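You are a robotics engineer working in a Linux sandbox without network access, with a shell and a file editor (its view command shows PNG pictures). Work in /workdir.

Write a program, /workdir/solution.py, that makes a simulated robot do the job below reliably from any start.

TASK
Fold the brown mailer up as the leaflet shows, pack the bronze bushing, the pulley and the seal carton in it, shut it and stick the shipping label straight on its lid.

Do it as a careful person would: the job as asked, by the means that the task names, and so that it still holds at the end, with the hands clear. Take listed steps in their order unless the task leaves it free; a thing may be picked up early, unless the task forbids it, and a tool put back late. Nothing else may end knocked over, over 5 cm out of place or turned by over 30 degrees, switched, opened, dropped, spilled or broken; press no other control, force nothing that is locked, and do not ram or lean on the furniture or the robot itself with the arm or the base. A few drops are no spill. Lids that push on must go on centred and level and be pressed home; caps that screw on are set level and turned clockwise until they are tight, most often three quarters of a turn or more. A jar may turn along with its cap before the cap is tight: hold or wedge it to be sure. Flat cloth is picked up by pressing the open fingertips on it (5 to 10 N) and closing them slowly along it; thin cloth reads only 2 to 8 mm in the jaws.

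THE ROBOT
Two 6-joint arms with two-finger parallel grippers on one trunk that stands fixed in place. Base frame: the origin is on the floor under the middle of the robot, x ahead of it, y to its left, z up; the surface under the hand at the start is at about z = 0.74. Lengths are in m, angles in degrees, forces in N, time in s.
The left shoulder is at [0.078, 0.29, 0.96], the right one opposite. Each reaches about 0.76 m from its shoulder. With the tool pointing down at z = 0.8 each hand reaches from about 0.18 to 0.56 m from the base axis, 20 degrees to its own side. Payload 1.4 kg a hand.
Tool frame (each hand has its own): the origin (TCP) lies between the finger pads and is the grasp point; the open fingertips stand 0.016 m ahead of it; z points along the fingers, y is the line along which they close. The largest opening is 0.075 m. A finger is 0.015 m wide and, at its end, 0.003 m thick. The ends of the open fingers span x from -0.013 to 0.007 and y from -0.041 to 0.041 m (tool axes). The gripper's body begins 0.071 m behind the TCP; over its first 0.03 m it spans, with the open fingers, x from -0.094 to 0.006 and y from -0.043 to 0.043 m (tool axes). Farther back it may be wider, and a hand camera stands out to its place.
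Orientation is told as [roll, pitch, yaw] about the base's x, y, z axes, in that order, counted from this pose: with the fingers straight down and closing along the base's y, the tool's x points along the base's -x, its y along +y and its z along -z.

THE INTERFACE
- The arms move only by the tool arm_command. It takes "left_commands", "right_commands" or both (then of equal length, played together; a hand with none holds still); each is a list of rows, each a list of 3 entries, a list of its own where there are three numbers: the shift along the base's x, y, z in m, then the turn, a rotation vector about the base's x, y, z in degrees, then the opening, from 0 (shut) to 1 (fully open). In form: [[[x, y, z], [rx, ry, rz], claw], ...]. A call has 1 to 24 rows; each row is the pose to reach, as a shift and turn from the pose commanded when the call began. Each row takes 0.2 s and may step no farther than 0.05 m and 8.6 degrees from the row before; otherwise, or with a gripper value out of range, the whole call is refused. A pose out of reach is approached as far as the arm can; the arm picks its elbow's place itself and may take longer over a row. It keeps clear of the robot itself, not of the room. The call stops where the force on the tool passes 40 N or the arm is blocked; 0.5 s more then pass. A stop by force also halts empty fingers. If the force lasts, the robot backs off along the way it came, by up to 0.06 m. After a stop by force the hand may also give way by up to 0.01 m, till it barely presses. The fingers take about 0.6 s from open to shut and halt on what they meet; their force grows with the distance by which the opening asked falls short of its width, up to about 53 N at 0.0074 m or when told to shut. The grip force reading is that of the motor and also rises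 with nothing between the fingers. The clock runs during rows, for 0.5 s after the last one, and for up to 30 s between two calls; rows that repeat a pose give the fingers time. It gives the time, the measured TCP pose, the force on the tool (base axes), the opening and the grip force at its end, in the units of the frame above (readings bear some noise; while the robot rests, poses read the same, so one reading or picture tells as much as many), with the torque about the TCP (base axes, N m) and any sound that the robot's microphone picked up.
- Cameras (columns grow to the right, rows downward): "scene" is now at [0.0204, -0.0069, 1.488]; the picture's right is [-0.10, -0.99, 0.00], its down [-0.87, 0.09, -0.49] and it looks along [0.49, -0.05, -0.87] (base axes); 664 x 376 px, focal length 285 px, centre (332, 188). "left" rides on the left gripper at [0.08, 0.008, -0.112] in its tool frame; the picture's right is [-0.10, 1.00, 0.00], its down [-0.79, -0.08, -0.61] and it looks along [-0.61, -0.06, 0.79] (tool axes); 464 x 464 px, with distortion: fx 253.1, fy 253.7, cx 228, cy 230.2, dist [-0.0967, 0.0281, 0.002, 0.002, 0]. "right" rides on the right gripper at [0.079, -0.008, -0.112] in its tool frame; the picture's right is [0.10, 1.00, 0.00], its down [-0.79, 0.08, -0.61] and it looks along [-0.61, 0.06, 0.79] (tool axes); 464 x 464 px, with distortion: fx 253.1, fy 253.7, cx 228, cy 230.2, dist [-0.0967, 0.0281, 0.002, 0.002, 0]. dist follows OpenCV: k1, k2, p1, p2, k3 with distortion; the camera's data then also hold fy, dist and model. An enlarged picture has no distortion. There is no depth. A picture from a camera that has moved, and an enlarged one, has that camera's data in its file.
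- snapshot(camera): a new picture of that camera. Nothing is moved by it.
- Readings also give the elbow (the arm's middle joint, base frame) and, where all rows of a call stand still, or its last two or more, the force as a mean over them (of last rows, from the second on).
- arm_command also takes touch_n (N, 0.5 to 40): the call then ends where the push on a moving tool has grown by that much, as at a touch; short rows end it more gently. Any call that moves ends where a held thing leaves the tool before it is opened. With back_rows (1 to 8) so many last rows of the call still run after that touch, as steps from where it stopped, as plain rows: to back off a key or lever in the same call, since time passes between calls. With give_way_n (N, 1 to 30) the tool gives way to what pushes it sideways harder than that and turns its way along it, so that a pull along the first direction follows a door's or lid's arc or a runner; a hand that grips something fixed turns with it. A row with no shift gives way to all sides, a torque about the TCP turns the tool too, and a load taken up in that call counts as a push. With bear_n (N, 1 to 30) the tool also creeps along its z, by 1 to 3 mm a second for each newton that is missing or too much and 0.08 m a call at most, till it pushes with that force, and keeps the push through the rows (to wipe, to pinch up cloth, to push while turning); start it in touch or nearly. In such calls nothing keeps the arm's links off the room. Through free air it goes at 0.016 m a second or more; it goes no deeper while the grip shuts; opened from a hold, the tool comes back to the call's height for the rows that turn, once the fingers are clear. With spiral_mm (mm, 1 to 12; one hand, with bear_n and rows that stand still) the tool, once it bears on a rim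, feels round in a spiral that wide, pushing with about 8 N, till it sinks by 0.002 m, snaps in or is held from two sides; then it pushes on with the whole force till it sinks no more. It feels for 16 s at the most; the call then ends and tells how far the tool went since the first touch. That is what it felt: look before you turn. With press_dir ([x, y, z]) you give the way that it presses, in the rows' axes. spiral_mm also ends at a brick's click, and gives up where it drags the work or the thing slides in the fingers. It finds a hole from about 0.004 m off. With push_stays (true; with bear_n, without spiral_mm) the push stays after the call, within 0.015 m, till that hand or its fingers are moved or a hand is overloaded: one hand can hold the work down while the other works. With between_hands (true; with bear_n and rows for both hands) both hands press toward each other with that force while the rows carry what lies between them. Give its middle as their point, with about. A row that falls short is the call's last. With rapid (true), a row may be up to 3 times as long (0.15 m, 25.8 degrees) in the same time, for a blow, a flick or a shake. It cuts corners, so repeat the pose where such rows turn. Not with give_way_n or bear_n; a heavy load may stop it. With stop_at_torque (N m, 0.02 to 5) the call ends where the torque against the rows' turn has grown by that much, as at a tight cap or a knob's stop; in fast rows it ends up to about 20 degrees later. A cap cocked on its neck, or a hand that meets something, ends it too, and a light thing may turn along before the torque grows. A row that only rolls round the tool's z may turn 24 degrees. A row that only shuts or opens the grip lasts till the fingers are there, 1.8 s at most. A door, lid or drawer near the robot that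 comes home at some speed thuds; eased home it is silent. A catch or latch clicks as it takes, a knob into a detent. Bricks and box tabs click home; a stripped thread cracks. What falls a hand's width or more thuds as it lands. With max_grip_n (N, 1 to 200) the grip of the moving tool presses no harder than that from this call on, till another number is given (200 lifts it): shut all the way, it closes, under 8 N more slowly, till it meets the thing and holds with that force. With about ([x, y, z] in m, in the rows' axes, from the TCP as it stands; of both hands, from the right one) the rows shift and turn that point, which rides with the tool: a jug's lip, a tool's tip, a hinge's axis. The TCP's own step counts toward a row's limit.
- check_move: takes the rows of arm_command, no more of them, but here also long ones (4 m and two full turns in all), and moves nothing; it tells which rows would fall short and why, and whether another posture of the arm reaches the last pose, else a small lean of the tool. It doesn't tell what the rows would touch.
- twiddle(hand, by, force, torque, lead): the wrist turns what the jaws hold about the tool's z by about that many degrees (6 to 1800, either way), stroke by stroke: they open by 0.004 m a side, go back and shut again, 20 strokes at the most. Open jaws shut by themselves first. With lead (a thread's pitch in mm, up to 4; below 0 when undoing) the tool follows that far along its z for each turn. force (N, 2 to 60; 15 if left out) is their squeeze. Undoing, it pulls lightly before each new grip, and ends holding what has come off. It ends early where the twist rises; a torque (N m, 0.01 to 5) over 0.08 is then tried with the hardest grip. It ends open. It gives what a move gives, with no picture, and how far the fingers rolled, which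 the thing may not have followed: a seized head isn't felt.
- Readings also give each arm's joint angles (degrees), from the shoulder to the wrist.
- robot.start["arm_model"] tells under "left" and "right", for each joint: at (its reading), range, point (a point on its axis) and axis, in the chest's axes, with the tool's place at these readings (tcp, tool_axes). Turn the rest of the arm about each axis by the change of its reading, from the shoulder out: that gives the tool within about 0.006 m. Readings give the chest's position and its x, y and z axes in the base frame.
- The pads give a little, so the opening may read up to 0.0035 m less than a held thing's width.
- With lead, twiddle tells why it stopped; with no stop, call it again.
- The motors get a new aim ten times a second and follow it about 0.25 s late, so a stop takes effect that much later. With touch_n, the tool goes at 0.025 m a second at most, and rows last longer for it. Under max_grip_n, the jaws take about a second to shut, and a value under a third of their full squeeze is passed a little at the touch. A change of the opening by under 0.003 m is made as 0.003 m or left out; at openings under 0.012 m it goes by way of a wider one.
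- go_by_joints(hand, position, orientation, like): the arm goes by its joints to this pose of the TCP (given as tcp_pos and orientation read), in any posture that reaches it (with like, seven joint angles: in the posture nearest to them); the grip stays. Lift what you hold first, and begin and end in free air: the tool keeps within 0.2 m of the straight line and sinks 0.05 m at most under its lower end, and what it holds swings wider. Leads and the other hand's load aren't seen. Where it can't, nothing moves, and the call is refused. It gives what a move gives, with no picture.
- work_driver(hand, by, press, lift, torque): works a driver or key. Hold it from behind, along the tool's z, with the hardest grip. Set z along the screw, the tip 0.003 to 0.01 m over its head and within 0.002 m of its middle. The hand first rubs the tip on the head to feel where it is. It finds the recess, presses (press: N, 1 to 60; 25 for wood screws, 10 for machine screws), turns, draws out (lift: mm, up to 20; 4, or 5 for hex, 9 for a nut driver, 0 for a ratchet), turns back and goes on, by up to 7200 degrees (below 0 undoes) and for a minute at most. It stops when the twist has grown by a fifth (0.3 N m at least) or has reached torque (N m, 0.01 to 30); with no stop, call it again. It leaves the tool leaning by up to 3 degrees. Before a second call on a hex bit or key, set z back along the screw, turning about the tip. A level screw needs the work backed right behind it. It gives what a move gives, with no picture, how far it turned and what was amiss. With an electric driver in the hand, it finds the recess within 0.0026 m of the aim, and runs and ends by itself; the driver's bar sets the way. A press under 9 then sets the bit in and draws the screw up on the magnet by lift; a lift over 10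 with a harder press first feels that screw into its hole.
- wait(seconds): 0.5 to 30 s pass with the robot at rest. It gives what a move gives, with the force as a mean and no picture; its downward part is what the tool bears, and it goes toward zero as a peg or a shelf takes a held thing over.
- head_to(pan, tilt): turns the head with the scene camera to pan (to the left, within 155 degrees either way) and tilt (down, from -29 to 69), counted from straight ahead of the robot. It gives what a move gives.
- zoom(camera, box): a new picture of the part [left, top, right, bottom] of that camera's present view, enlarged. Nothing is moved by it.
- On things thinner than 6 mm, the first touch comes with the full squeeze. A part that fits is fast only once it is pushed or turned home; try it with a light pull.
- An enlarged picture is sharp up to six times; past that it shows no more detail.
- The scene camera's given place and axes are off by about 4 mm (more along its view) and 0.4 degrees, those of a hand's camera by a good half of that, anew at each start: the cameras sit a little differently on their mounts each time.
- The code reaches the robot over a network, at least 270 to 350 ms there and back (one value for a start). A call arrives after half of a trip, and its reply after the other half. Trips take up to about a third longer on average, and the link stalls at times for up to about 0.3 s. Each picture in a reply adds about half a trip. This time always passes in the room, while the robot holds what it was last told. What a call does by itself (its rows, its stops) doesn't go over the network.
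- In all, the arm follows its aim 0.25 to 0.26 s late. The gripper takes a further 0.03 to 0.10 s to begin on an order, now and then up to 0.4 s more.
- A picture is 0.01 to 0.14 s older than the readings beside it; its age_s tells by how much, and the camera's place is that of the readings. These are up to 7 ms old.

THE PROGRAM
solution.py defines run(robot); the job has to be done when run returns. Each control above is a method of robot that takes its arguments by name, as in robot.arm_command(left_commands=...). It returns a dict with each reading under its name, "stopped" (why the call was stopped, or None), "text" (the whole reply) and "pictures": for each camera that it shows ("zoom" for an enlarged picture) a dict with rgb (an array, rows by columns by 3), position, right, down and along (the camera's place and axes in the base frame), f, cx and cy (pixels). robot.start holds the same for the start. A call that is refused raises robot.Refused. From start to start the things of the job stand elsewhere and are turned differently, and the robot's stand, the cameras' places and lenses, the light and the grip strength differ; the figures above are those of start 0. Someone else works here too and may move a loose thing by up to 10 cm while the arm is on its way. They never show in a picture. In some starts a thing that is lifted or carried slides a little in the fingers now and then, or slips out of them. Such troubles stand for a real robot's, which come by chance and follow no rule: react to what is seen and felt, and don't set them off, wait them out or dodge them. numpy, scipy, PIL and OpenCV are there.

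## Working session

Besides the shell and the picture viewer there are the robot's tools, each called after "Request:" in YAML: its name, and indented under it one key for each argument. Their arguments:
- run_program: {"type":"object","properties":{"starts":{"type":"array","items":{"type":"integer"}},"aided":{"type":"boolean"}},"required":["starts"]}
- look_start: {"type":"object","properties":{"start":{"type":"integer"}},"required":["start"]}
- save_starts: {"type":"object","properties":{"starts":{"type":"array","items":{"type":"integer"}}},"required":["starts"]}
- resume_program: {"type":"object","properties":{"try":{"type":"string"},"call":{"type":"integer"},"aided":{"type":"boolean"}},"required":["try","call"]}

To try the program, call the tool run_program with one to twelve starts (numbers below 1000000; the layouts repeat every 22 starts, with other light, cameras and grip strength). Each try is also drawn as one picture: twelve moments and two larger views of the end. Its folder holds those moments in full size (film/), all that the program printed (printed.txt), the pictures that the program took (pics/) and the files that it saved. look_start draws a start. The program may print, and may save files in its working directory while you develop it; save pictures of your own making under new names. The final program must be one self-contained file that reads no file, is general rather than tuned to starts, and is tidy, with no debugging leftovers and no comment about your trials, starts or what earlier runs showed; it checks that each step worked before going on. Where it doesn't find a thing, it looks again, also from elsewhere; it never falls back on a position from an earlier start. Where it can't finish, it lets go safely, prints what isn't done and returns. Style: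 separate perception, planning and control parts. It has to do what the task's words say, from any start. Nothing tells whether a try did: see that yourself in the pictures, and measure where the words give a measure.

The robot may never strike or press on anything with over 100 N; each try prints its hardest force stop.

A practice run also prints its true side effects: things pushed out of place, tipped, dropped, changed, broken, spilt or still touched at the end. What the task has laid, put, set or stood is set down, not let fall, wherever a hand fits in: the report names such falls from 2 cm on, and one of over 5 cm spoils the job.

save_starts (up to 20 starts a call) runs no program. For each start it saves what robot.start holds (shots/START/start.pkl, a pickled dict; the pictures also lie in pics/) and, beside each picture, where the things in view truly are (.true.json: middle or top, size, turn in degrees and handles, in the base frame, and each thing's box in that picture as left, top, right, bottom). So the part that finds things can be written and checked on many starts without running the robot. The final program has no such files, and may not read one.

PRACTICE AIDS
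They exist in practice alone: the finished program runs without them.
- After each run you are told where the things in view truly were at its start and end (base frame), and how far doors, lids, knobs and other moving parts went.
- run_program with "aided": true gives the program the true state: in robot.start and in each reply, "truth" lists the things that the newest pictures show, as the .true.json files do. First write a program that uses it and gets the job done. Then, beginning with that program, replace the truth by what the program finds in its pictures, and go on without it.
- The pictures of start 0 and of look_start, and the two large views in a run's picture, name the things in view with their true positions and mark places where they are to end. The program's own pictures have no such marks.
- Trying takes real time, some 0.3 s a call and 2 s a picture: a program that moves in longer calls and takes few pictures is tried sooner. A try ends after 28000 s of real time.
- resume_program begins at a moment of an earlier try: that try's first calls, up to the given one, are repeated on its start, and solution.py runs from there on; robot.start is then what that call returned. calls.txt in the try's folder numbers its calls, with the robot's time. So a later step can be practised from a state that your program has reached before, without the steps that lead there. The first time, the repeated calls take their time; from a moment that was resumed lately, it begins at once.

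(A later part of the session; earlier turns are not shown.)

```bash
cd /workdir && cat src/64_folds.py
```

```text
# ======================================================================================
# Planning: the folds
#
# Card springs back about half way, so every crease is bent nearly flat onto itself.
# Places on the card are given in mm of the flat blank.
# ======================================================================================

SIGN = {"left": -1, "right": 1, "front": -1, "back": 1}


def far_spots(side):
    """Where the bottom may be held down while the other hand works at one side."""
    return [(-SIGN[side] * x, y) for x in (60, 40, 20) for y in (-15, 15)]


def touch_on(mailer, panel, spot, folds, force=0.0, shapes=None):
    """A touch on a panel's outer face when the mailer has some other folds; shapes are what to keep off."""
    shape = mailer.folded(folds)
    mailers = [shape] if shapes is None else [mailer.folded(other_folds) for other_folds in shapes]
    return Touch(shape.on_panel(panel, *spot, -1.4), mailers, shape.face(panel), force)


def coming_to(touch, far=0.07):
    """Touches that bring the tool along its length to a first one."""
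    return [touch._replace(back=far * share, force=0.0) for share in (1, 0.65, 0.35, 0.15, 0)]


class Pinch(NamedTuple):
    """One finger stands on a crease, the other takes the flat flap's edge and lifts it as the tool tilts."""
    hinge: np.ndarray
    outward: np.ndarray
    length: float
    axes: np.ndarray
    tilt: float

    def aim(self, tilt, width, shift=NO_PUSH, push=NO_PUSH):
        rotation = turn(np.cross(self.outward, UP), tilt)
        return Aim(self.hinge + shift + rotation @ self.outward * width / 2, rotation @ self.axes, width, push)

    def hovering(self):
        return drawn_back(self.aim(0, JAW_SPAN, -0.007 * self.outward), 0.045)

    def leaving(self):
        return self.aim(25, self.length, 0.06 * UP)._replace(width=None)


PINCH_FORCE = 22.0
PINCHES = {  # spots on the crease, the way to the flap's edge, the flap's length
    "tuck flap": ([(-30, 214.2), (0, 214.2), (30, 214.2)], (0, 1), 57.6),
    "front wall": ([(-40, -51.7), (40, -51.7)], (0, -1), 62.9),
    "left inner wall": ([(-163, -28), (-163, 28)], (-1, 0), 62.6),
    "right inner wall": ([(163, -28), (163, 28)], (1, 0), 62.6),
}


def plan_pinch(planner, mailer, crease):
    """The hand and the pinch with which a flat flap is best bent up."""
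    spots, outward, length = PINCHES[crease]
    outward = mailer.way(*outward, 0)
    along, options = np.cross(outward, UP), []
    for tilt, hand in itertools.product((36, 44, 52), HANDS):
        ways = list(itertools.product(spots, (-1, 1), range(-30, 46, 10)))
        pinches = [Pinch(mailer.at(*spot, 2.8), outward, length * MM, leaning(side * along, lean, side * along), tilt) for spot, side, lean in ways]
        cost, number = planner.choose(
            hand, [[pinch.hovering()] + [pinch.aim(a, pinch.length + 4 * MM, 4 * MM * UP, -PINCH_FORCE * UP) for a in (-3, 20, tilt)] for pinch in pinches],
            [[mailer.folded({crease: a})] for a in (0, 0, 17, tilt - 3)], planner.idle(other(hand)),
            np.array([(way[2] / 30) ** 2 + 2000 * max(planner.belief.table.front + 0.015 - pinch.hinge[0], 0) for way, pinch in zip(ways, pinches)]),
        )
        options.append((cost + (52 - tilt) / 6, hand, pinches[number]))
    return best_option(options)


def best_option(options):
    """The hand and the plan of the cheapest of some options."""
    cost, hand, plan = min(options, key=lambda option: option[0])
    require_room(hand, cost)
    return hand, plan


def back_wall_touches(mailer):
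    """Entry, lift, swing and over-bending: the finger goes under the tuck flap and the lid to the wall."""
    start, lid, tuck = (mailer.angles[crease] for crease in ("back wall", "lid", "tuck flap"))
    brushed = {"left lid wing": 25, "left back ear": 25}

    def arc(angle):
        shape = {"back wall": max(angle, start), "lid": min(lid, 90 - angle), **(brushed if angle < 120 and start < 25 else {})}
        return touch_on(mailer, "back wall", (-72, 106), {"back wall": angle}, 0.025 * angle + 0.2, [shape])

    entry, lift = coming_to(arc(min(start - 14, 50))), []
    if start < 25:
        entry = coming_to(Touch(mailer.at(-90, 262, 6), [mailer]), 0.05)[::4]
        lift = [Touch(mailer.at(-64, 260, 6), [mailer])] + [
            touch_on(mailer, "tuck flap", (-60, 252), {"back wall": a, "lid": 0.45 * a, "tuck flap": tuck + a, **brushed}, 0.3) for a in (10, 20, 30)
        ] + [touch_on(mailer, "lid", (-70, 165), {"back wall": 42, "lid": 12, **brushed}, 0.7)]
    return [entry, lift, [arc(a) for a in (55, 70, 90, 110, 130)], [arc(a) for a in (140, 150, 158)]]


def front_wall_touches(mailer):
    """Entry, lift, swing and over-bending of the front wall."""
    start = mailer.angles["front wall"]

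    def arc(angle):
        ears = {side + " front ear": np.interp(angle, [134, 160], [0, -75]) for side in HANDS}
        shape = {"front wall": max(np.interp(angle, [30, 75, 180], [50, 75, 180]), start), **ears}
        return touch_on(mailer, "front wall", (10, -103), {"front wall": angle}, 0.026 * angle + 0.2, [shape])

    entry, lift = coming_to(arc(min(start - 14, 50))), []
    if start < 40:
        edge = -BOTTOM_Y - 63 * cos(start)
        entry = coming_to(Touch(mailer.at(10, edge - 12, 7), [mailer]), 0.05)[::4]
        lift = [Touch(mailer.at(10, edge + 10, 8), [mailer.folded({"front wall": 40})], mailer.way(0, 1, 0), 0.5), arc(30), arc(45)]
    return [entry, lift, [arc(a) for a in (60, 75, 90, 110, 130)], [arc(a) for a in (140, 150, 158)]]


def fold_reached(mailer, crease, tip):
    """The angle at which fingertips on its outer face hold a wall."""
    panel = PANELS[crease]
    rotation, shift = mailer.frames[panel.parent]
    arm = (tip - shift) @ rotation - panel.pivot
    out = arm @ np.cross(UP, panel.axis)
    return (np.arctan2(arm[2], out) / DEG + 90) % 360 - 90 + 7 * MM / np.hypot(arm[2], out) / DEG


def nudge_touches(mailer, end, x, height, goal):
    """Entry and push that set the front or the back wall at an angle; friction then holds it there."""
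    wall = end + " wall"
    start = mailer.angles[wall]
    way = np.sign(goal - start)

    def touch(angle, force=0.0):
        shape = mailer.folded({wall: angle})
        place = shape.on_panel(wall, x, SIGN[end] * (BOTTOM_Y + height), -1.4 * way)
        return Touch(place, [shape if way * (angle - start) > 0 else mailer], way * shape.face(wall), force)

    return [coming_to(touch(start - 14 * way), 0.05), [touch(start), touch((start + goal) / 2), touch(goal, 1.0)]]


def ear_touches(mailer, side, end):
    """Entry and fold of an ear."""
    ear, wall = f"{side} {end} ear", end + " wall"
    start, upright = mailer.angles[ear], mailer.angles[wall]
    low = 12 if end == "front" else 17  # a higher push would tip the light front wall over till the ear scrapes

    def spot(out, up):
        return SIGN[side] * (90 + out), SIGN[end] * (BOTTOM_Y + up)

    first, second = (
        touch_on(mailer, ear, spot(out, low + 2 * (end == "front")), {ear: start - behind}, 0.0, [{}, {ear: start - give, wall: upright - 4}])
        for behind, out, give in ((38, 50, 10), (22, 42, 0))
    )
    fold = [second]
    for angle in np.linspace(start - 4, 168, int((168 - start) / 15) + 2):
        ahead = {ear: angle + np.interp(angle, [0, 70], [25, 0])}
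        swayed = {**ahead, wall: np.interp(angle, [0, 50, 110, 150], [upright, 93, 93, 78])}
        force = (0.45 * max(angle, 0) + 6) / 36 * (angle > start)
        place = spot(36, np.interp(angle, [5, 55, 90, 150], [low, 24, 30, 20]))
        fold.append(touch_on(mailer, ear, place, {ear: angle}, force, [ahead, swayed] if angle > 0 else [ahead]))
    return [coming_to(first), fold]


ROLL_Y = -22


def side_chain(side, outer, top, inner):
    return {side + " outer wall": outer, side + " wall top": top, side + " inner wall": inner}


def rolled_side(side):
    return {**side_chain(side, 90, 82, 98), side + " front ear": 90, side + " back ear": 90}


def roll_touches(planner, mailer, side):
    """Entry under the side's bent end, and the lift that stands the side up with its end hooked inward."""
    sign, inner = SIGN[side], side + " inner wall"
    inward, outer = mailer.way(-sign, 0, 0), mailer.angles[side + " outer wall"]
    bent = mailer.angles[inner] + mailer.angles[side + " wall top"]
    lift = []
    for *folds, spot in ((6, 2, bent + 8, 45), (14, 4, bent + 10, 45), (24, 7, 30, 44), (36, 10, 32, 41), (48, 12, 34, 37),
                         (60, 14, 36, 32), (70, 16, 36, 27), (80, 19, 36, 22), (88, 22, 36, 18)):
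        if folds[0] > min(outer, 75) + 3:
            shape = side_chain(side, *folds[:2], folds[2] + np.interp(folds[0], [6, 40], [20, 0]))
            lift.append(touch_on(mailer, inner, (sign * (163 + spot), ROLL_Y), side_chain(side, *folds), 40 / spot, [shape]))
    if outer < 8:
        edge, sloping = 163 + 62.6 * cos(bent), ATTITUDES[ATTITUDES[:, :, 2] @ inward > sin(30)]
        entry = coming_to(Touch(mailer.at(sign * (edge + 10), ROLL_Y, 7), [mailer], inward, attitudes=sloping), 0.05)[::2]
        under = mailer.at(sign * (edge - np.interp(bent, [12, 25], [5, 13])), ROLL_Y, 7)
        lift = [Touch(under, [mailer.folded(side_chain(side, 0, 0, bent + 8))], inward)] + lift
        lift[:4] = [touch._replace(attitudes=sloping) for touch in lift[:4]]
    else:
        first = touch_on(mailer, inner, (sign * 198, ROLL_Y), {})
        entry = coming_to(first._replace(place=first.place - 0.012 * first.toward), 0.05)[::2]
        lift = [first] + lift
    lift[-1] = lift[-1]._replace(attitudes=astride_attitudes(planner, mailer, side))
    return [entry, lift]


def astride_attitudes(planner, mailer, side):
    """The attitudes in which the jaws fit over a rolled side wall."""
    astride = np.array([mailer.tool((0, -sin(lean), cos(lean)), (0, camera, 0)) for lean in (0, 7, 14) for camera in (-1, 1)])
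    tips = np.tile(mailer.at(SIGN[side] * 90, ROLL_Y, 24), (len(astride), 1))
    costs = planner.costs(side, tips, astride, 0.016, [mailer.folded(rolled_side(side))], planner.idle(other(side)))[0]
    return astride[costs <= costs.min() + 2]


def astride_touches(planner, mailer, side):
    """No entry and no lift, but a place over a side wall that is rolled already."""
    return [[], [Touch(mailer.at(SIGN[side] * 90, ROLL_Y, 90), [mailer], attitudes=astride_attitudes(planner, mailer, side))]]


def roll_jaws(mailer, side, last):
    """From the lift's last aim: opening over the hooked end, pressing it level, and taking it down inside."""
    sign = SIGN[side]

    def jaws(inner, height, outer, inward=0.0, down=0.0):
        return Aim(mailer.at(sign * (inner + outer) / 2, ROLL_Y, height), last.axes, (outer - inner) * MM, mailer.way(-sign * inward, 0, -down))

    x, _, z = (last.tip - mailer.origin) @ mailer.axes / MM * [sign, 1, 1]
    over = [jaws(x, z, x + width, 1.5, 2) for width in (12, 24, 36)]
    level = [jaws(78, 76, 112, 1.5, 4), jaws(78, 69, 112, 1.5, 5), jaws(77, 62, 112, 1.5, 5)]
    down = [jaws(72, 54, 110, 0, 3), jaws(68, 44, 108, 0, 2), jaws(68, 30, 104, 0, 2), jaws(68, 18, 101, 0, 2), jaws(68, 9, 100, 0, 3), jaws(72, 8, 100, 0, 2)]
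    return over, level, down, [jaws(74, 95, 104)]


def rehook(mailer, side, axes):
    """Tilted jaws that come astride a side which has sprung open again, and stand it up."""
    sign, outer, aims = SIGN[side], side + " outer wall", []
    for angle, tilt in [(angle, 118 - angle) for angle in np.linspace(min(mailer.angles[outer], 90) - 8, 89, 4)] + [(89, 0)]:
        rotation = turn(mailer.way(0, sign, 0), tilt)
        place = mailer.folded({outer: angle}).on_panel(outer, sign * 146, ROLL_Y, -1.4)
        aims.append(Aim(place + rotation @ mailer.way(-sign * 0.018, 0, 0), rotation @ axes, 0.036))
    return aims


def wall_grip(mailer, x, camera, lean, push=NO_PUSH):
    """Open jaws astride the front wall."""
    return Aim(mailer.at(x, -BOTTOM_Y, 40), mailer.tool((sin(lean), 0, cos(lean)), (camera, 0, 0)), 0.04, push)


def plan_shift(planner, mailer, stand):
    """The hand and the aims that take the mailer to a stand by its front wall."""
    swing, start = wrap(stand.yaw - mailer.yaw), mailer.folded({"front wall": 90})
    stages = [start.moved(mailer.origin[:2] + share * (stand[:2] - mailer.origin[:2]), mailer.yaw + share * swing)
              for share in np.linspace(0, 1, int(abs(swing) / 10) + 2)]
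    sequences = [[wall_grip(stage, *way) for stage in stages] for way in itertools.product((-40, -25, 25, 40), (-1, 1), (-35, -20, 0, 20, 35))]
    options = []
    for hand in HANDS:
        cost, number = planner.choose(hand, sequences, [[stage] for stage in stages], planner.idle(other(hand)))
        options.append((cost, hand, sequences[number]))
    return best_option(options)


def holder_room(planner, mailer, hand):
    """The least room that a hand needs to hold the front wall."""
    return planner.swept(hand, [wall_grip(mailer, SIGN[hand] * 45, SIGN[hand], SIGN[hand] * 36)])


def plan_wall_hold(planner, mailer, hand, others):
    """A grip on the front wall that keeps the box still while the other hand works at the lid."""
    force = 10.0 if mailer.at(0, -BOTTOM_Y, 0)[0] > planner.belief.table.front else 2.0
    grips = [wall_grip(mailer, SIGN[hand] * x, camera, SIGN[hand] * lean, -force * UP)
             for x, camera, lean in itertools.product((28, 45), (-1, 1), (0, 12, 24, 36))]
    cost, number = planner.choose(hand, [[grip._replace(width=0.03), clear_of(grip)] for grip in grips], [[mailer]] * 2, others)
    require_room(hand, cost, 600)
    return grips[number]


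def twisting(flap, stages, pushes, spot, slant, camera):
    """Aims for jaws on a flap's edge: coming, turning it through stages, letting go."""
    aims = []
    for stage, push in zip(stages, pushes):
        rotation = stage.frames[flap][0]
        out, across = rotation @ [sin(slant), cos(slant), 0], rotation @ [cos(slant), -sin(slant), 0]
        aims.append(Aim(stage.on_panel(flap, *spot), tool_axes(-out, camera * across), 0.006, push))
    first = aims[0]._replace(width=0.03)
    return [drawn_back(first, 0.04), first, *aims[1:]]


def plan_tuck(planner, mailer, hand, others, top=138):
    """The twist that over-bends the tuck flap against the lid."""
    tuck, lid = mailer.angles["tuck flap"], mailer.angles["lid"]
    stages = [mailer.folded({"tuck flap": tuck + share * (top - tuck), "lid": lid + min(1, 1.3 * share) * (-72 - lid)})
              for share in np.linspace(0, 1, 9)]
    pushes = [-stage.face("lid") * 0.5 * min(number, 5) for number, stage in enumerate(stages)] + [NO_PUSH]
    stages.append(mailer.folded({"tuck flap": 71, "lid": lid - 3}))
    sequences = [twisting("tuck flap", stages, pushes, (SIGN[hand] * x, 247.8), SIGN[hand] * slant, camera)
                 for x, slant, camera in itertools.product((-15, 0, 20), (30, 38, 45, 52, 60), (-1, 1))]
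    cost, number = planner.choose(hand, sequences, [[stage] for stage in stages[:1] + stages], others)
    require_room(hand, cost)
    return sequences[number]


def plan_wing(planner, mailer, side, others, top=82):
    """The twist that gives a wing its first fold; a finger that pushed on the flat wing would bend the lid instead."""
    wing, lid, options = side + " lid wing", mailer.angles["lid"], []
    for lean in np.arange(min(lid, -12), -3, 7):
        stages = [mailer.folded({wing: angle, "lid": lean}) for angle in (*np.linspace(mailer.angles[wing], top, 7), 41)]
        sequences = []
        for slant, camera in itertools.product((40, 50, 60, 70, 80), (-1, 1)):
            spot = SIGN[side] * (130 - 17 * sin(slant)), 188 - 17 * cos(slant)
            aims = twisting(wing, stages, [NO_PUSH] * len(stages), spot, SIGN[side] * slant, camera)
            to_wing = mailer.on_panel(wing, *spot) - aims[1].tip
            sequences.append([aim._replace(tip=aim.tip + to_wing) for aim in aims[:2]] + aims[2:])
        cost, number = planner.choose(side, sequences, [[mailer]] * 2 + [[stage] for stage in stages[1:]], others)
        options.append((cost + ((lean - lid) / 8) ** 2, side, sequences[number]))
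    return best_option(options)[1]


def wing_touches(mailer, side):
    """Entry behind a half-folded wing, and the stroke that presses it flat on the lid, which sways and gives."""
    wing = side + " lid wing"
    start, lid, spot = mailer.angles[wing], mailer.angles["lid"], (SIGN[side] * 123, 164)
    first, second = (touch_on(mailer, wing, spot, {wing: start - behind}, shapes=[{}, {"lid": lid + 6}]) for behind in (30, 12))
    fold = [second]
    for angle in [*np.linspace(start + 8, 135, 6), 150, 163, 172, 174]:
        sway = np.interp(angle, [start, start + 20, 105, 135, 150, 163, 172, 174], [lid, lid + 7, lid, lid - 7, *(min(lid - 12, -36) - np.array([0, 7, 14, 18]))])
        ahead = {wing: min(angle, 172), "lid": sway}
        fold.append(touch_on(mailer, wing, spot, ahead, (0.4 * angle + 30) / 41))
    return [coming_to(first), fold]


def astride(mailer, front, rear, camera, lean, push=NO_PUSH):
    """Jaws whose fingertips are at two places, one behind the other."""
    across = mailer.way(1, 0, 0)
    along = np.cross(unit(rear - front), across)
    axes = tool_axes(along * cos(lean) - across * sin(lean), camera * (across * cos(lean) + along * sin(lean)))
    return Aim((front + rear) / 2, axes, np.linalg.norm(rear - front), push)


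DRAWING_STAGES = 5  # of those below, the ones in which an open lid pulls the box forward


def shutting(mailer):
    """The stages of shutting the lid: its shape, the places of the front and the rear fingertip, and their push.

    The front finger draws the lid over by its tuck flap, takes that afresh near its end and folds it till it has passed
    behind the front wall; then it lets go, and the rear finger presses the lid down.
    """
    lid, tuck, stages = mailer.angles["lid"], mailer.angles["tuck flap"], []

    def add(lid, tuck, down_flap, off_flap, tuck_force, lid_force):
        shape = mailer.folded({"lid": lid, "tuck flap": tuck})
        front, rear = shape.on_panel("tuck flap", 0, 214.2 + down_flap, -1.4 - off_flap), shape.on_panel("lid", 0, 179, -1.4)
        if lid < 30:
            slope = np.interp(lid, [0, 30], [10, 0])
            rear = front + 0.058 * mailer.way(0, cos(slope), sin(slope))
        elif lid > 70:
            front = rear - 0.058 * mailer.way(0, cos(12), sin(12))
        stages.append((shape, front, rear, tuck_force * shape.face("tuck flap") + lid_force * shape.face("lid")))

    if lid < 20:
        add(lid, tuck, 24, 0, 0, 0)
        for angle, more, down_flap, force in ((-12, 0, 24, 0.3), (5, 3, 26, 0.5), (18, 8, 30, 1), (29, 12, 34, 1.5)):
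            if angle > lid + 8:
                add(angle, tuck + more, down_flap, 0, force, 0)
        add(40, tuck + 10, 34, 0, 0.5, 1)
    landing, spring = max(lid, 46), np.interp(lid, [0, 45], [2, 0])
    add(landing, tuck, 38, 9, 0, spring)
    for share in (0, 1 / 3, 2 / 3, 1):
        add(landing + share * (48 - landing), tuck + 4 + share * (108 - tuck), 38, 0, 2.8 * share, spring)
    for stage in ((54, 117, 38, 0, 3, 2.5), (60, 117, 38, 0, 3, 3), (66, 113, 35, 0, 2.5, 3), (68, 105, 30, 13, 0, 3),
                  (76, 100, 0, 0, 0, 4), (84, 95, 0, 0, 0, 5), (90, 90, 0, 0, 0, 8)):
        add(*stage)
    return stages


def plan_shut(planner, mailer):
    """The hand and the aims that swing the lid down while they steer the tuck flap in behind the front wall."""
    stages, ways = shutting(mailer), list(itertools.product((-1, 1), (-30, -20, -10, 0, 10, 20, 30)))
    sequences = [[astride(mailer, front, rear, *way, push) for _, front, rear, push in stages] for way in ways]
    sequences = [[drawn_back(aims[0], 0.04)._replace(push=NO_PUSH), *aims] for aims in sequences]
    loose = [[aim._replace(tip=aim.tip + 4 * MM * UP, width=aim.width + 4 * MM, push=NO_PUSH) for aim in aims] for aims in sequences]
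    options = []
    for hand in HANDS:
        cost, number = planner.choose(hand, loose, [[stage[0]] for stage in stages[:1] + stages], planner.idle(other(hand)),
                                      np.array([(lean / 30) ** 2 for _, lean in ways]))
        options.append((cost, hand, sequences[number]))
    return best_option(options)


def backing_touches(mailer, hand, end):
    """Entry of a fingertip that stands next to the front or the back wall, so that the box cannot slide that way."""
    shapes = [mailer] + [shape for shape, *_ in shutting(mailer)[:DRAWING_STAGES]] * (end == "front")
    return [coming_to(Touch(mailer.at(SIGN[hand] * 25, SIGN[end] * (BOTTOM_Y + 5), 35), shapes, mailer.way(0, -SIGN[end], 0)))]


def press_touches(mailer):
    """Entry and push that press the nearly shut lid home."""
    lid = min(mailer.angles["lid"], 80)
    first = touch_on(mailer, "lid", (0, 200), {"lid": lid - 8}, shapes=[{}])
    push = [touch_on(mailer, "lid", (0, 200), {"lid": angle, "tuck flap": 182 - angle}, force) for angle, force in ((lid, 1), (84, 4), (90, 10))]
    return [coming_to(first, 0.04)[::2], push]


# ======================================================================================
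# Planning: the parts and the label
# ======================================================================================

CLEAR_X, CLEAR_Y = 71.0, -40.0  # the wings and the tuck flap come down beyond these lines


class Carry(NamedTuple):
    take: Aim
    put: Aim
    width: float


def above(aim, height):
    """An aim some way up, half along the tool's lean, with the fingers left as they are."""
    return Aim(aim.tip + height * aim.axes[:, 2] * [0.5, 0.5, 1] / aim.axes[2, 2], aim.axes)


def plan_take(planner, name, width, headings):
    """The cost of the left hand's best grip on a part, as upright as it can be, and that grip."""
    place, grips, leans = planner.belief.things[name].place, [], np.array([0, 12, 20, 28, 36, 44, 50])
    for lean, heading in itertools.product(leans, headings):
        axes = leaning((cos(heading), sin(heading)), lean, (cos(heading), sin(heading)))
        beyond = (2.5 - 17 * sin(lean)) * np.array([cos(heading), sin(heading), 0])  # so that the pads' middle meets the part's
        grips.append(Aim(place + (beyond + (2 + 7 * sin(lean)) * UP) * MM, axes, width + 0.025))
    cost, number = planner.choose("left", [[raised(aim, 3 * MM), drawn_back(aim, 0.08)] for aim in grips],
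                                  [[planner.belief.mailer()]] * 2, None, np.repeat(leans / 8, len(headings)) ** 2)
    return cost, grips[number]


def plan_put(planner, name, take, places, width):
    """The cost and the aim of setting a part down at one of some places: narrow way along the box, maybe tilted on its rim."""
    mailer = planner.belief.mailer()
    body = (planner.belief.things[name].at(SHAPES[name]) - take.tip) @ take.axes
    tilts = np.degrees(np.arccos(np.clip(ATTITUDES[:, 2] @ take.axes[2], -1, 1)))
    puts, penalties = [], []
    for place, number in itertools.product(places, np.flatnonzero(tilts < 28)):
        points = body @ ATTITUDES[number].T
        puts.append(Aim(place - np.r_[points[:, :2].mean(0), points[:, 2].min()], ATTITUDES[number], width))
        penalties.append((tilts[number] / 10) ** 2 + (max(np.ptp(points @ mailer.axes[:, 0]) - 0.042, 0) / (2 * MM)) ** 2)
    sequences = [[above(put, height)._replace(width=width) for height in (0.002, 0.04, 0.08)] for put in puts]
    cost, number = planner.choose("left", sequences, [[mailer]] * 3, None, np.array(penalties))
    return cost, puts[number]


def plan_carry(planner, name, places, opening):
    """How a part is taken and set down at one of some places."""
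    yaw, options = planner.belief.things[name].yaw, []
    ways = [(0.04, (yaw, yaw + 180)), (0.05, (yaw - 90, yaw + 90))] if name == CARTON else [(np.ptp(SHAPES[name][:, 0]), range(0, 360, 15))]
    for width, headings in ways:
        take_cost, take = plan_take(planner, name, width, headings)
        put_cost, put = plan_put(planner, name, take, places, width + opening)
        options.append((take_cost + put_cost, "left", Carry(take, put, width)))
    return best_option(options)[1]


def outline_in(mailer, name, sighting):
    """The upper outline of a part in the mailer's frame, in mm."""
    shape = SHAPES[name]
    return (sighting.at(shape[shape[:, 2] > 0.01]) - mailer.origin) @ mailer.axes / MM


def is_inside(mailer, sighting):
    return (np.abs((sighting.place - mailer.origin) @ mailer.axes)[:2] < [0.08, 0.045]).all()


def way_from_flaps(mailer, name, sighting):
    """How far a part in the box has to go, in mm of the box's frame, to be out of the way of the lid's flaps."""
    (left, front, _), (right, _, _) = (end(outline_in(mailer, name, sighting), axis=0) for end in (np.min, np.max))
    return np.array([max(-CLEAR_X - left, 0) + min(CLEAR_X - right, 0), max(CLEAR_Y - front, 0), 0])


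def slots_for(belief, name):
    """Places in the box for a part: the carton in the middle, the round ones half way between it and the wings."""
    mailer, x = belief.mailer(), -5.0
    if name != CARTON:
        sign = 1 if name == PULLEY else -1
        edge = (sign * outline_in(mailer, CARTON, belief.things[CARTON])[:, 0]).max()
        x = sign * min((edge + CLEAR_X) / 2, CLEAR_X - 5 - np.hypot(*SHAPES[name][-1, :2]) / MM)
    return [mailer.at(x, y, 2.8) for y in (0, 5, 10, 15)]


def sliding_touches(mailer, sighting, way):
    """Entry and stroke of a fingertip that presses on a part in the box and draws it some way."""
    top = sighting.place + 0.017 * UP
    shift = mailer.way(*(way + 8 * unit(way))) * MM
    return [coming_to(Touch(top + 0.008 * UP, [mailer], -UP)), [Touch(top + share * shift, [mailer], -UP, 3.0) for share in (0, 0, 1)]]


LID_TOP = 66.0
LABEL_X = 20.0  # the label's middle lies so far to the right on the lid
LABEL_STRIP = 70 / 3  # the label bends in about so many mm
LABEL_CORNER = 27.0  # it is held so far off its middle line, on the side toward which the fingers widen


def label_grip(label, along, free, skew, lean, camera):
    """The grip on a label's near corner when a line across it lies flat and some length of it rises to the fingertips."""
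    slope = turn(UP, label.yaw) @ turn((1, 0, 0), lean - 90)
    axes = tool_axes(slope @ [sin(skew), cos(skew), 0], camera * slope @ [cos(skew), -sin(skew), 0])
    return Aim(label.at((-camera * LABEL_CORNER * MM, along * MM, 0)) - free * MM * slope[:, 1], axes, 0.03)


def peeling(label, skew, lean, camera):
    """Aims that take the corner standing out of the feeder, shut on it, roll it up from the side and lift the label off."""
    take = label_grip(label, -22, 0, skew, lean, camera)
    shut = label_grip(label, LABEL_STRIP - 35, 10, skew, lean, camera)._replace(width=0.0)
    pivot, roll = label.at((-camera * 13 * MM, 0, 0)), turn(turn(UP, label.yaw)[:, 1], camera * 22)
    rolled = Aim(pivot + roll @ (shut.tip - pivot), roll @ shut.axes, 0.0)
    return [drawn_back(take, 0.035), take, shut, rolled, raised(rolled, 0.014), raised(rolled, 0.028), raised(shut, 0.07)]


def label_place(mailer):
    return Sighting(mailer.at(LABEL_X, 0, LID_TOP), mailer.yaw, 1.0)


def laying(mailer, skew, lean, camera):
    """Aims that lay the label on the lid from its far edge on."""
    return [label_grip(label_place(mailer), 35 - n * LABEL_STRIP, 57 - n * LABEL_STRIP, skew, lean, camera)._replace(width=0.0) for n in range(3)]


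def slipping_off(mailer, last):
    """Aims that draw the opened fingers off the laid label's near edge."""
    return [last._replace(tip=last.tip + mailer.way(*way), width=0.012) for way in ((0, -0.03, 0.016), (0.03, -0.03, 0.04))]


def dabs(planner, mailer):
    """Aims with which the left fingertips press the label on all over."""
    places = [mailer.at(LABEL_X + x, y, LID_TOP) for x, y in ((0, 0), (24, 22), (24, -2), (24, -25), (0, -25), (-24, -25), (-24, -2), (-24, 22))]
    axes = planner.hold("left", places[1:2], 5, [mailer], None).axes
    return [Aim(tips_for(Touch(place, None, -UP), axes), axes, 0.0) for place in places]


def plan_label(planner, mailer):
    """The cost of the best way with the label, the aims that peel it off its feeder, and the skew, lean and camera side for laying it."""
    label, options, leans = planner.belief.things[LABEL], [], np.array([45, 52, 60])
    planner.target = LABEL
    for skew, camera in itertools.product((0, -8, 8, -16, 16, -24, 24), (1, -1)):
        takes = [peeling(label, skew, lean, camera) for lean in leans]
        take_cost, take = planner.choose("right", takes, [[mailer]] * len(takes[0]), None, (leans - 45) / 10)
        lays = [[raised(aim, 6 * MM) for aim in laying(mailer, skew, lean, camera)] for lean in leans]
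        lays = [aims + slipping_off(mailer, aims[-1]) for aims in lays]
        lay_cost, lay = planner.choose("right", lays, [[mailer]] * 5, None, np.abs(leans - 52) / 10)
        options.append((min(take_cost + lay_cost + (skew / 12) ** 2, 1000), takes[take], (skew, leans[lay], camera)))
    planner.target = None
    return min(options, key=lambda option: option[0])


def swivelled(mailer, degrees):
    """The shut box after a push near the right end of its front wall."""
    pivot = mailer.at(-35, 0, 0)
    return mailer.moved((pivot + turn(UP, degrees) @ (mailer.origin - pivot))[:2], mailer.yaw + degrees)


def swivel_touches(mailer, degrees):
    """Entry and push that turn the shut box to the left."""

    def touch(angle, gap=0.0):
        shape = swivelled(mailer, angle)
        return Touch(shape.at(72, -BOTTOM_Y - 3 - gap, 35), [shape], shape.way(0, 1, 0))

    return [coming_to(touch(0, 14)), [touch(angle) for angle in np.linspace(0, degrees, 4)]]
```

```bash
cd /workdir && cat dev/lg.sh; cat dev/tr.sh; cat dev/wrap.py | head -120; ls runs/114_start21 | head
```

```text
#!/bin/bash
# dev/lg.sh RUN START [FROM] [TO]: condensed log
cd /workdir; grep -v "stops so far': [^,]*}$\|stops so far': '[^']*'}$" runs/$1_start$2/log.txt | awk -v a=${3:-0} -v b=${4:-9999} '{ if (match($0,/#[0-9]+/)) n=substr($0,RSTART+1,RLENGTH-1)+0; if (n>=a && n<=b) print }' | grep -v "glance p[0-9]* [0-9]*s ([-0-9,]*) d([-0-9]*,[-0-9]*,-*[01]) *$\|spot .* q0\.[789]\|hand .* q0\.[789]\|carry lean\|plan left z .-*0.0, -*0.0" | cut -c1-${W:-200}
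#!/bin/bash
# dev/tr.sh RUN START FROM TO: trace
cd /workdir; awk -F'#' -v a=$3 -v b=$4 '$2+0>=a && $2+0<=b' runs/$1_start$2/trace.txt | cut -c1-${W:-170}


# ---------------------------------------------------------------- development wrapper
import pickle, time, traceback, builtins
np.set_printoptions(suppress=True, precision=1, linewidth=220)
_log = open('log.txt', 'w')
def log(*a): builtins.print('  ' * Dev.depth + ' '.join(map(str, a)), file=_log, flush=True)
def print(*a): log('!!', *a)
SHORT = lambda k: ''.join(w[0] for w in k.replace('brown mailer ', '').replace('lid wing','Wing').replace('wall top','Top').replace('outer wall','Outer').replace('inner wall','Inner').split())
class Dev:
    n = 0; truth = {}; now = {}; marks = {}; views = []; job = None; last = None; npic = 0; depth = 0; step = 0; shown = {}; trace = True; keep = True
_trace = open('trace.txt', 'w')
class Proxy:
    def __init__(s, robot): s._r = robot; s.start = robot.start; s.Refused = robot.Refused; s.note(robot.start)
    def note(s, r):
        Dev.last = r
        for t in r.get('truth') or []:
            Dev.truth[t['name']] = t
            if 'now' in t: Dev.now[t['name'].replace('brown mailer ', '')] = t['now']
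    def __getattr__(s, name):
        def call(**kw):
            try: r = getattr(s._r, name)(**kw)
            except s.Refused as e: log('#%d REFUSED' % Dev.n, str(e)[:200]); raise
            Dev.n += 1; s.note(r)
            ex = {k: v for k, v in r.items() if not k.startswith(('left_', 'right_', 'chest', 'head', 'truth', 'pict', 'text', 'time', 'left joints', 'right joints', 'stopped in', 'stops so far')) and v is not None and v != ''}
            if ex: log('#%d EXTRA' % Dev.n, str(ex)[:260])
            return r
        return call
def viewdata(v, rgb=True): return (v.name, {k: x for k, x in v.picture.items() if rgb or k != 'rgb'}, v.joints, v.widths)
def plain(b):
    d = dict(b.__dict__); d['colours'] = {k: tuple(v) for k, v in d['colours'].items()}; d['things'] = {k: tuple(v) for k, v in d['things'].items()}
    t = d['table']; d['table'] = t and (t.front, t.back, (t.bare > .9)); return d
def unplain(b, d):
    b.__dict__.update(d); b.colours = {k: Colours(*v) for k, v in d['colours'].items()}; b.things = {k: Sighting(*v) for k, v in d['things'].items()}
    if d['table']: b.table = Table.__new__(Table); b.table.front, b.table.back, b.table.bare = d['table']
    return b
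def snapshot_state(job):
    ov = job.eyes.overview
    import zlib
    return zlib.compress(pickle.dumps(dict(n=Dev.n, step=Dev.step, truth=Dev.truth, belief=plain(job.belief), rows={h: tuple(a.row) for h, a in job.rig.arms.items()},
        reads={h: (a.joints, a.width) for h, a in job.rig.arms.items()}, overview=ov and viewdata(ov, False), label=job.label_grip, gripping=job.hands.gripping)))
def restore_state(job, blob):
    import zlib
    d = pickle.loads(zlib.decompress(blob)); Dev.n = d['n']; Dev.step = d['step']; Dev.truth = {**d['truth'], **Dev.truth}; unplain(job.belief, d['belief']); job.label_grip = d['label']; job.hands.gripping = d['gripping']
    for h, a in job.rig.arms.items(): a.row = Row(*d['rows'][h]); a.joints, a.width = d['reads'][h]
    if d['overview']:
        n, p, j, w = d['overview']; job.eyes.overview = View(n, dict(p, rgb=np.zeros((376, 664, 3), np.uint8)), j, w)
def mark(): Dev.marks[str(Dev.n)] = snapshot_state(Dev.job)
def changed():
    c = {SHORT(k): round(v) for k, v in sorted(Dev.now.items()) if abs(v - Dev.shown.get(k, 0)) > 2.5}
    Dev.shown.update({k: v for k, v in Dev.now.items() if SHORT(k) in c}); return ' '.join('%s=%d' % kv for kv in c.items())
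def where():
    m = Dev.truth.get('brown mailer'); return '(%.0f,%.0f,%.0f%s)' % (m['centre'][0] * 1e3, m['centre'][1] * 1e3, m['yaw'], ' tilt %s' % m['tilt'] if m['tilt'] else '') if m else ''
def wrapped(cls, name, after, before=None):
    f = getattr(cls, name)
    def g(s, *a, **k):
        t = time.time(); x = before and before(s, *a, **k)
        r = f(s, *a, **k); after(s, r, a, time.time() - t); return r
    setattr(cls, name, g)
_play = Rig.play
def play(s, rows, hold=0, may_slip=0, **o):
    try: return _play(s, rows, hold, may_slip, **o)
    finally:
        M = Dev.job.mailer; out = []
        for h in rows:
            a = s.arms[h]; p = a.pose()[0]; f = lambda v: '[%.0f %.0f %.0f]' % tuple(v)
            out.append('%s %s lag%s F%s w%.0f' % (h[0], f(M.axes.T @ (p - M.origin) * 1e3), f(M.axes.T @ (a.aim().tip - p) * 1e3), f(M.axes.T @ a.force), a.width * 1e3))
        last = getattr(Dev, 'traced', {}); c = {k: v for k, v in Dev.now.items() if abs(v - last.get(k, 0)) > 1.5}; Dev.traced = {**last, **c}
        w = where(); builtins.print('#%d' % Dev.n, ' | '.join(out), w if w != getattr(Dev, 'w', '') else '', ' '.join('%s=%.0f' % (SHORT(k), v) for k, v in sorted(c.items())), file=_trace, flush=True); Dev.w = w
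Rig.play = play
def _view(s, v, a, t):
    Dev.npic += 1
    if Dev.keep:
        n, p, j, w = viewdata(v); Dev.views.append(dict(view=(n, dict(p, rgb=cv2.imencode('.png', p['rgb'])[1]), j, w), n=Dev.n, prior=pickle.dumps(dict(plain(Dev.job.belief), table=None)), truth=Dev.last.get('truth'), now=dict(Dev.now)))
wrapped(Rig, 'view', _view)
def _look(tag):
    def after(s, r, a, t):
        M = s.belief.mailer(); m = Dev.truth.get('brown mailer')
        err = ' '.join('%s%+.0f' % (SHORT(k), M.angles[k] - v) for k, v in sorted(Dev.now.items()) if k in M.angles and abs(M.angles[k] - v) > 5) if tag == 'look' else ''
        log('#%d %s p%d %.0fs' % (Dev.n, tag, Dev.npic - 1, t), where(), 'd(%.0f,%.0f,%.0f)' % (*(M.origin[:2] - m['centre'][:2]) * 1e3, wrap(M.yaw - m['yaw'])) if m else '(%.0f,%.0f,%.0f) %s' % (*M.origin[:2] * 1e3, M.yaw, {SHORT(k): round(v) for k, v in M.angles.items() if k in s.belief.springy}), changed() if tag == 'look' else '', 'ERR ' + err if err else '')
    return after
wrapped(Eyes, 'look', _look('look')); wrapped(Eyes, 'glance', _look('glance'))
def _thing(name, r, tag):
    t = Dev.truth.get(name)
    log('#%d %s %s p%d' % (Dev.n, tag, name, Dev.npic - 1), 'NONE' if r is None else '(%.0f,%.0f,%.0f) q%.2f' % (*r.place[:2] * 1e3, r.yaw, r.quality), 'true (%.0f,%.0f,%.0f,%.0f) tilt %s' % (*np.array(t['centre']) * 1e3, t['yaw'], t['tilt']) if t else '')
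wrapped(Eyes, 'spot', lambda s, r, a, t: _thing(a[0], r, 'spot')); wrapped(Eyes, 'sight_from', lambda s, r, a, t: _thing(a[1], r, 'hand'))
wrapped(Eyes, 'calibrate_with', lambda s, r, a, t: r is None and log('#%d calibration view unfit' % Dev.n))
wrapped(Eyes, 'find_flat_blank', lambda s, r, a, t: log('table %.3f %.3f' % (s.belief.table.front, s.belief.table.back), where()))
_room = require_room
def require_room(hand, cost, *a):
    if cost > getattr(Dev, 'tell', 15): log('cost', hand, '%.0f' % cost, inspect_name())
    _room(hand, cost, *a)
_best = best_option
def best_option(options):
    hand, plan = _best(options); a = plan if isinstance(plan, (Pinch, Carry)) else None
    M = Dev.job.mailer; cost = min(o[0] for o in options)
    if isinstance(plan, Pinch): log('pinch', hand, np.round((plan.hinge - M.origin) @ M.axes * 1e3)[:2], 'z', np.round(plan.axes[:, 2] @ M.axes, 2).tolist(), 'tilt', plan.tilt, 'cost %.1f' % cost)
    elif isinstance(plan, Carry): log('carry lean %.0f cost %.1f' % (np.degrees(np.arccos(-plan.take.axes[2, 2])), cost))
    else: log('plan', hand, 'z', np.round(plan[0].axes[:, 2] @ M.axes, 2).tolist(), 'x', np.round(plan[0].axes[:, 0] @ M.axes, 1).tolist(), 'cost %.1f' % cost)
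    return hand, plan
_pl = plan_label
def plan_label(p, m):
    r = _pl(p, m); log('label at yaw %.0f' % m.yaw, [int(v) for v in r[2]], 'take lean %.0f' % np.degrees(np.arccos(-r[1][0].axes[2, 2])), 'cost %.1f' % r[0]); return r
_carry = plan_carry
def plan_carry(*a):
    c = _carry(*a); M = Dev.job.mailer
    log('carry take lean %.0f put tilt %.0f z' % (np.degrees(np.arccos(-c.take.axes[2, 2])), np.degrees(np.arccos(min(c.put.axes[2] @ c.take.axes[2], 1)))), np.round(c.put.axes[:, 2] @ M.axes, 2).tolist(), 'x', np.round(c.put.axes[:, 0] @ M.axes, 1).tolist()); return c
def inspect_name(): return '<'.join(f.name for f in traceback.extract_stack()[-3:-5:-1])
_achieve = Job.achieve
def achieve(s, goal, done, action, *arguments, **k):
    def act(*a):
        mark()
        log('#%d > %s' % (Dev.n, goal)); builtins.print('>', goal, file=_trace); Dev.depth += 1
        try: action(*a)
        finally: Dev.depth -= 1
    _achieve(s, goal, done, act, *arguments, **k)
Job.achieve = achieve
def run(robot):
    if 'left_tcp_pos' not in robot.start: robot.start.update({k: v for k, v in pickle.load(open('/workdir/shots/0/start.pkl', 'rb')).items() if k != 'truth'})
    job = Dev.job = Job(Proxy(robot)); t = time.time()
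calls.txt
film
film.png
log.txt
marks.pkl
pics
printed.txt
solution.py
trace.txt
views.pkl
```

```bash
cd /workdir && W=170 dev/lg.sh 114 21 | grep -n "" | sed -n 1,400p | grep -v "glance\|travel\|retire" | tail -120
```

```text
1:#0 == finding the mailer, the parts and the label (0 s)
2:table 0.225 0.720 (494,-153,26)
3:#47 look p22 1s (494,-153,26) d(1,-1,-0)  
4:#47 == making room for the work (119 s)
5:#47 > setting the seal carton aside
6:  carry take lean 0 put tilt 0 z [0.0, 0.0, -1.0] x [0.1, 1.0, 0.0]
7:#70 look p26 1s (494,-153,26) d(1,-1,-0)  
8:#70 > setting the bronze bushing aside
9:  carry take lean 0 put tilt 0 z [0.0, 0.0, -1.0] x [0.1, 1.0, 0.0]
10:  #74 hand bronze bushing p28 (508,265,-56) q0.66 true (506,258,749,156) tilt 0
11:#93 look p30 1s (494,-153,26) d(1,-1,-0)  
12:#93 > setting the pulley aside
13:  carry take lean 0 put tilt 0 z [0.0, 0.0, -1.0] x [0.4, 0.9, 0.0]
14:  #97 hand pulley p32 (534,160,-7) q0.60 true (532,158,748,57) tilt 0
15:#120 look p34 2s (494,-153,26) d(1,-1,-0)  
16:#120 == folding the front and back walls (300 s)
17:#120 > the tuck flap
18:  #120 > dragging the blank
19:  #165 look p44 1s (400,49,-34) d(1,-1,-0)  
20:  pinch left [-30. 214.] z [0.0, 0.0, -1.0] tilt 52 cost 2.0
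21:#178 look p46 1s (398,47,-34) d(1,-0,-0) tf=24 
22:#178 > the front wall
23:  #178 > dragging the blank
24:  #193 look p50 1s (389,50,-60) d(0,-0,0)  
25:  pinch left [-40. -52.] z [0.17, 0.0, -0.98] tilt 52 cost 2.2
26:#206 look p52 2s (387,50,-59) d(1,-0,-0) fw=23 
27:#206 > the back wall
28:#240 look p57 14s (388,50,-59) d(1,-0,-0) bw=93 lbe=-36 l=-13 rbe=-36 
29:#240 > the front wall
30:  cost left 105 hold<held_stroke
31:  #245 EXTRA {'left hand out of reach, approached as far as the arm can': "row 8 (row 8: the arm would meet the robot's body; short by 0.006 m and 1.0 degrees)"}
32:!! Trouble with the front wall: left hand out of reach, approached as far as the arm can: row 8 (row 8: the arm would meet the robot's body; short by 0.006 m and 1.0 degr
33:#246 EXTRA {'left hand out of reach, approached as far as the arm can': "row 1 (row 1: the arm would meet the robot's body; short by 0.007 m and 1.0 degrees)"}
34:#247 EXTRA {'left hand out of reach, approached as far as the arm can': "row 2 (row 2: the arm would meet the robot's body; short by 0.016 m and 1.0 degrees)"}
35:#251 EXTRA {'left hand out of reach, approached as far as the arm can': "row 1 (row 1: the arm would meet the robot's body; short by 0.025 m and 3.0 degrees)"}
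36:#252 EXTRA {'left hand out of reach, approached as far as the arm can': "row 1 (row 1: the arm would meet the robot's body; short by 0.006 m and 2.0 degrees)"}
37:#253 EXTRA {'left hand out of reach, approached as far as the arm can': "row 2 (row 2: the arm would meet the robot's body; short by 0.014 m and 1.0 degrees)"}
38:#254 EXTRA {'left hand out of reach, approached as far as the arm can': "row 1 (row 1: the arm would meet the robot's body; short by 0.024 m and 3.0 degrees)"}
39:#255 EXTRA {'left hand out of reach, approached as far as the arm can': "row 1 (row 1: the arm would meet the robot's body; short by 0.006 m and 1.0 degrees)"}
40:#256 EXTRA {'left hand out of reach, approached as far as the arm can': "row 2 (row 2: the arm would meet the robot's body; short by 0.015 m and 1.0 degrees)"}
41:#257 EXTRA {'left hand out of reach, approached as far as the arm can': "row 1 (row 1: the arm would meet the robot's body; short by 0.025 m and 3.0 degrees)"}
42:#258 EXTRA {'left hand out of reach, approached as far as the arm can': "row 1 (row 1: the arm would meet the robot's body; short by 0.006 m and 1.0 degrees)"}
43:#259 EXTRA {'stopped': 'stopped in row 2 (left hand): the force on the tool passed its limit at 45 N (the readings are from after the stop); the commanded pose is now the
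44:#260 look p59 3s (388,48,-60) d(1,-0,0) bw=86 
45:#260 > the front wall
46:  cost left 84 hold<held_stroke
48:!! Trouble with the front wall: the mailer has been moved
49:#271 look p62 3s (356,153,-64) d(1,-1,0)  
50:#271 > the front wall
51:  cost left 17 hold<held_stroke
52:#301 look p65 4s (357,153,-63) d(1,-0,-0) fw=97 lfe=-44 rfe=-45 
53:#301 == folding the ears (943 s)
54:#301 > the left back ear
55:  #301 > shifting the mailer
56:  #315 look p69 18s (395,133,-90) d(1,0,0) bw=83 fw=90 
57:#339 look p74 19s (396,135,-90) d(1,-0,0) bw=79 lbe=98 
58:#339 > the left front ear
59:  #339 > easing the front wall
60:  #360 look p79 22s (396,135,-90) d(1,-0,0) fw=81 l=-18 tf=29 
61:!! Trouble with the left front ear: the left hand is held up
62:#381 look p82 5s (400,134,-92) d(1,-0,0) fw=96 lfe=5 
63:#381 > the left front ear
64:  #381 > easing the front wall
65:  #402 look p87 24s (400,134,-92) d(1,0,0) fw=81 tf=26 ERR lfe-6
66:#424 look p90 4s (400,134,-92) d(1,0,0) lfe=97 
67:#424 > the right back ear
68:#448 look p93 4s (400,134,-92) d(1,0,0) bw=69 rbe=95 
69:#448 > the right front ear
70:#471 look p96 4s (399,135,-92) d(1,-1,0) rfe=97 
71:#471 == rolling the side walls (1617 s)
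72:#471 > the right side wall
73:  #471 > righting the back wall
74:  #490 look p99 4s (399,135,-92) d(1,-1,-0) bw=60 
75:  #490 > righting the back wall
76:  #509 look p104 17s (400,136,-91) d(1,-0,0) bw=56 
77:  #509 > righting the back wall
78:  #529 look p109 18s (398,136,-92) d(1,-0,0)  
79:  #529 > righting the back wall
80:  #547 look p112 5s (396,137,-93) d(1,-1,-0) bw=73 
81:  #547 > righting the back wall
82:  #568 look p115 4s (395,137,-94) d(1,-1,-0) bw=79 
83:!! Trouble with the right side wall: righting the back wall did not come right
84:#575 look p116 5s (395,137,-94) d(1,-1,-0)  
85:#575 > the right side wall
86:  #575 > shifting the mailer
87:  #590 look p119 14s (400,138,-90) d(1,-0,0) fw=90 
88:  #590 > righting the back wall
89:  #611 look p122 5s (399,138,-90) d(1,-0,-0) bw=69 
90:  #611 > righting the back wall
91:!! Trouble with the right side wall: the mailer does not look as it should
92:FAILED the mailer does not look as it should
93:calls 641 real 2194 s
```

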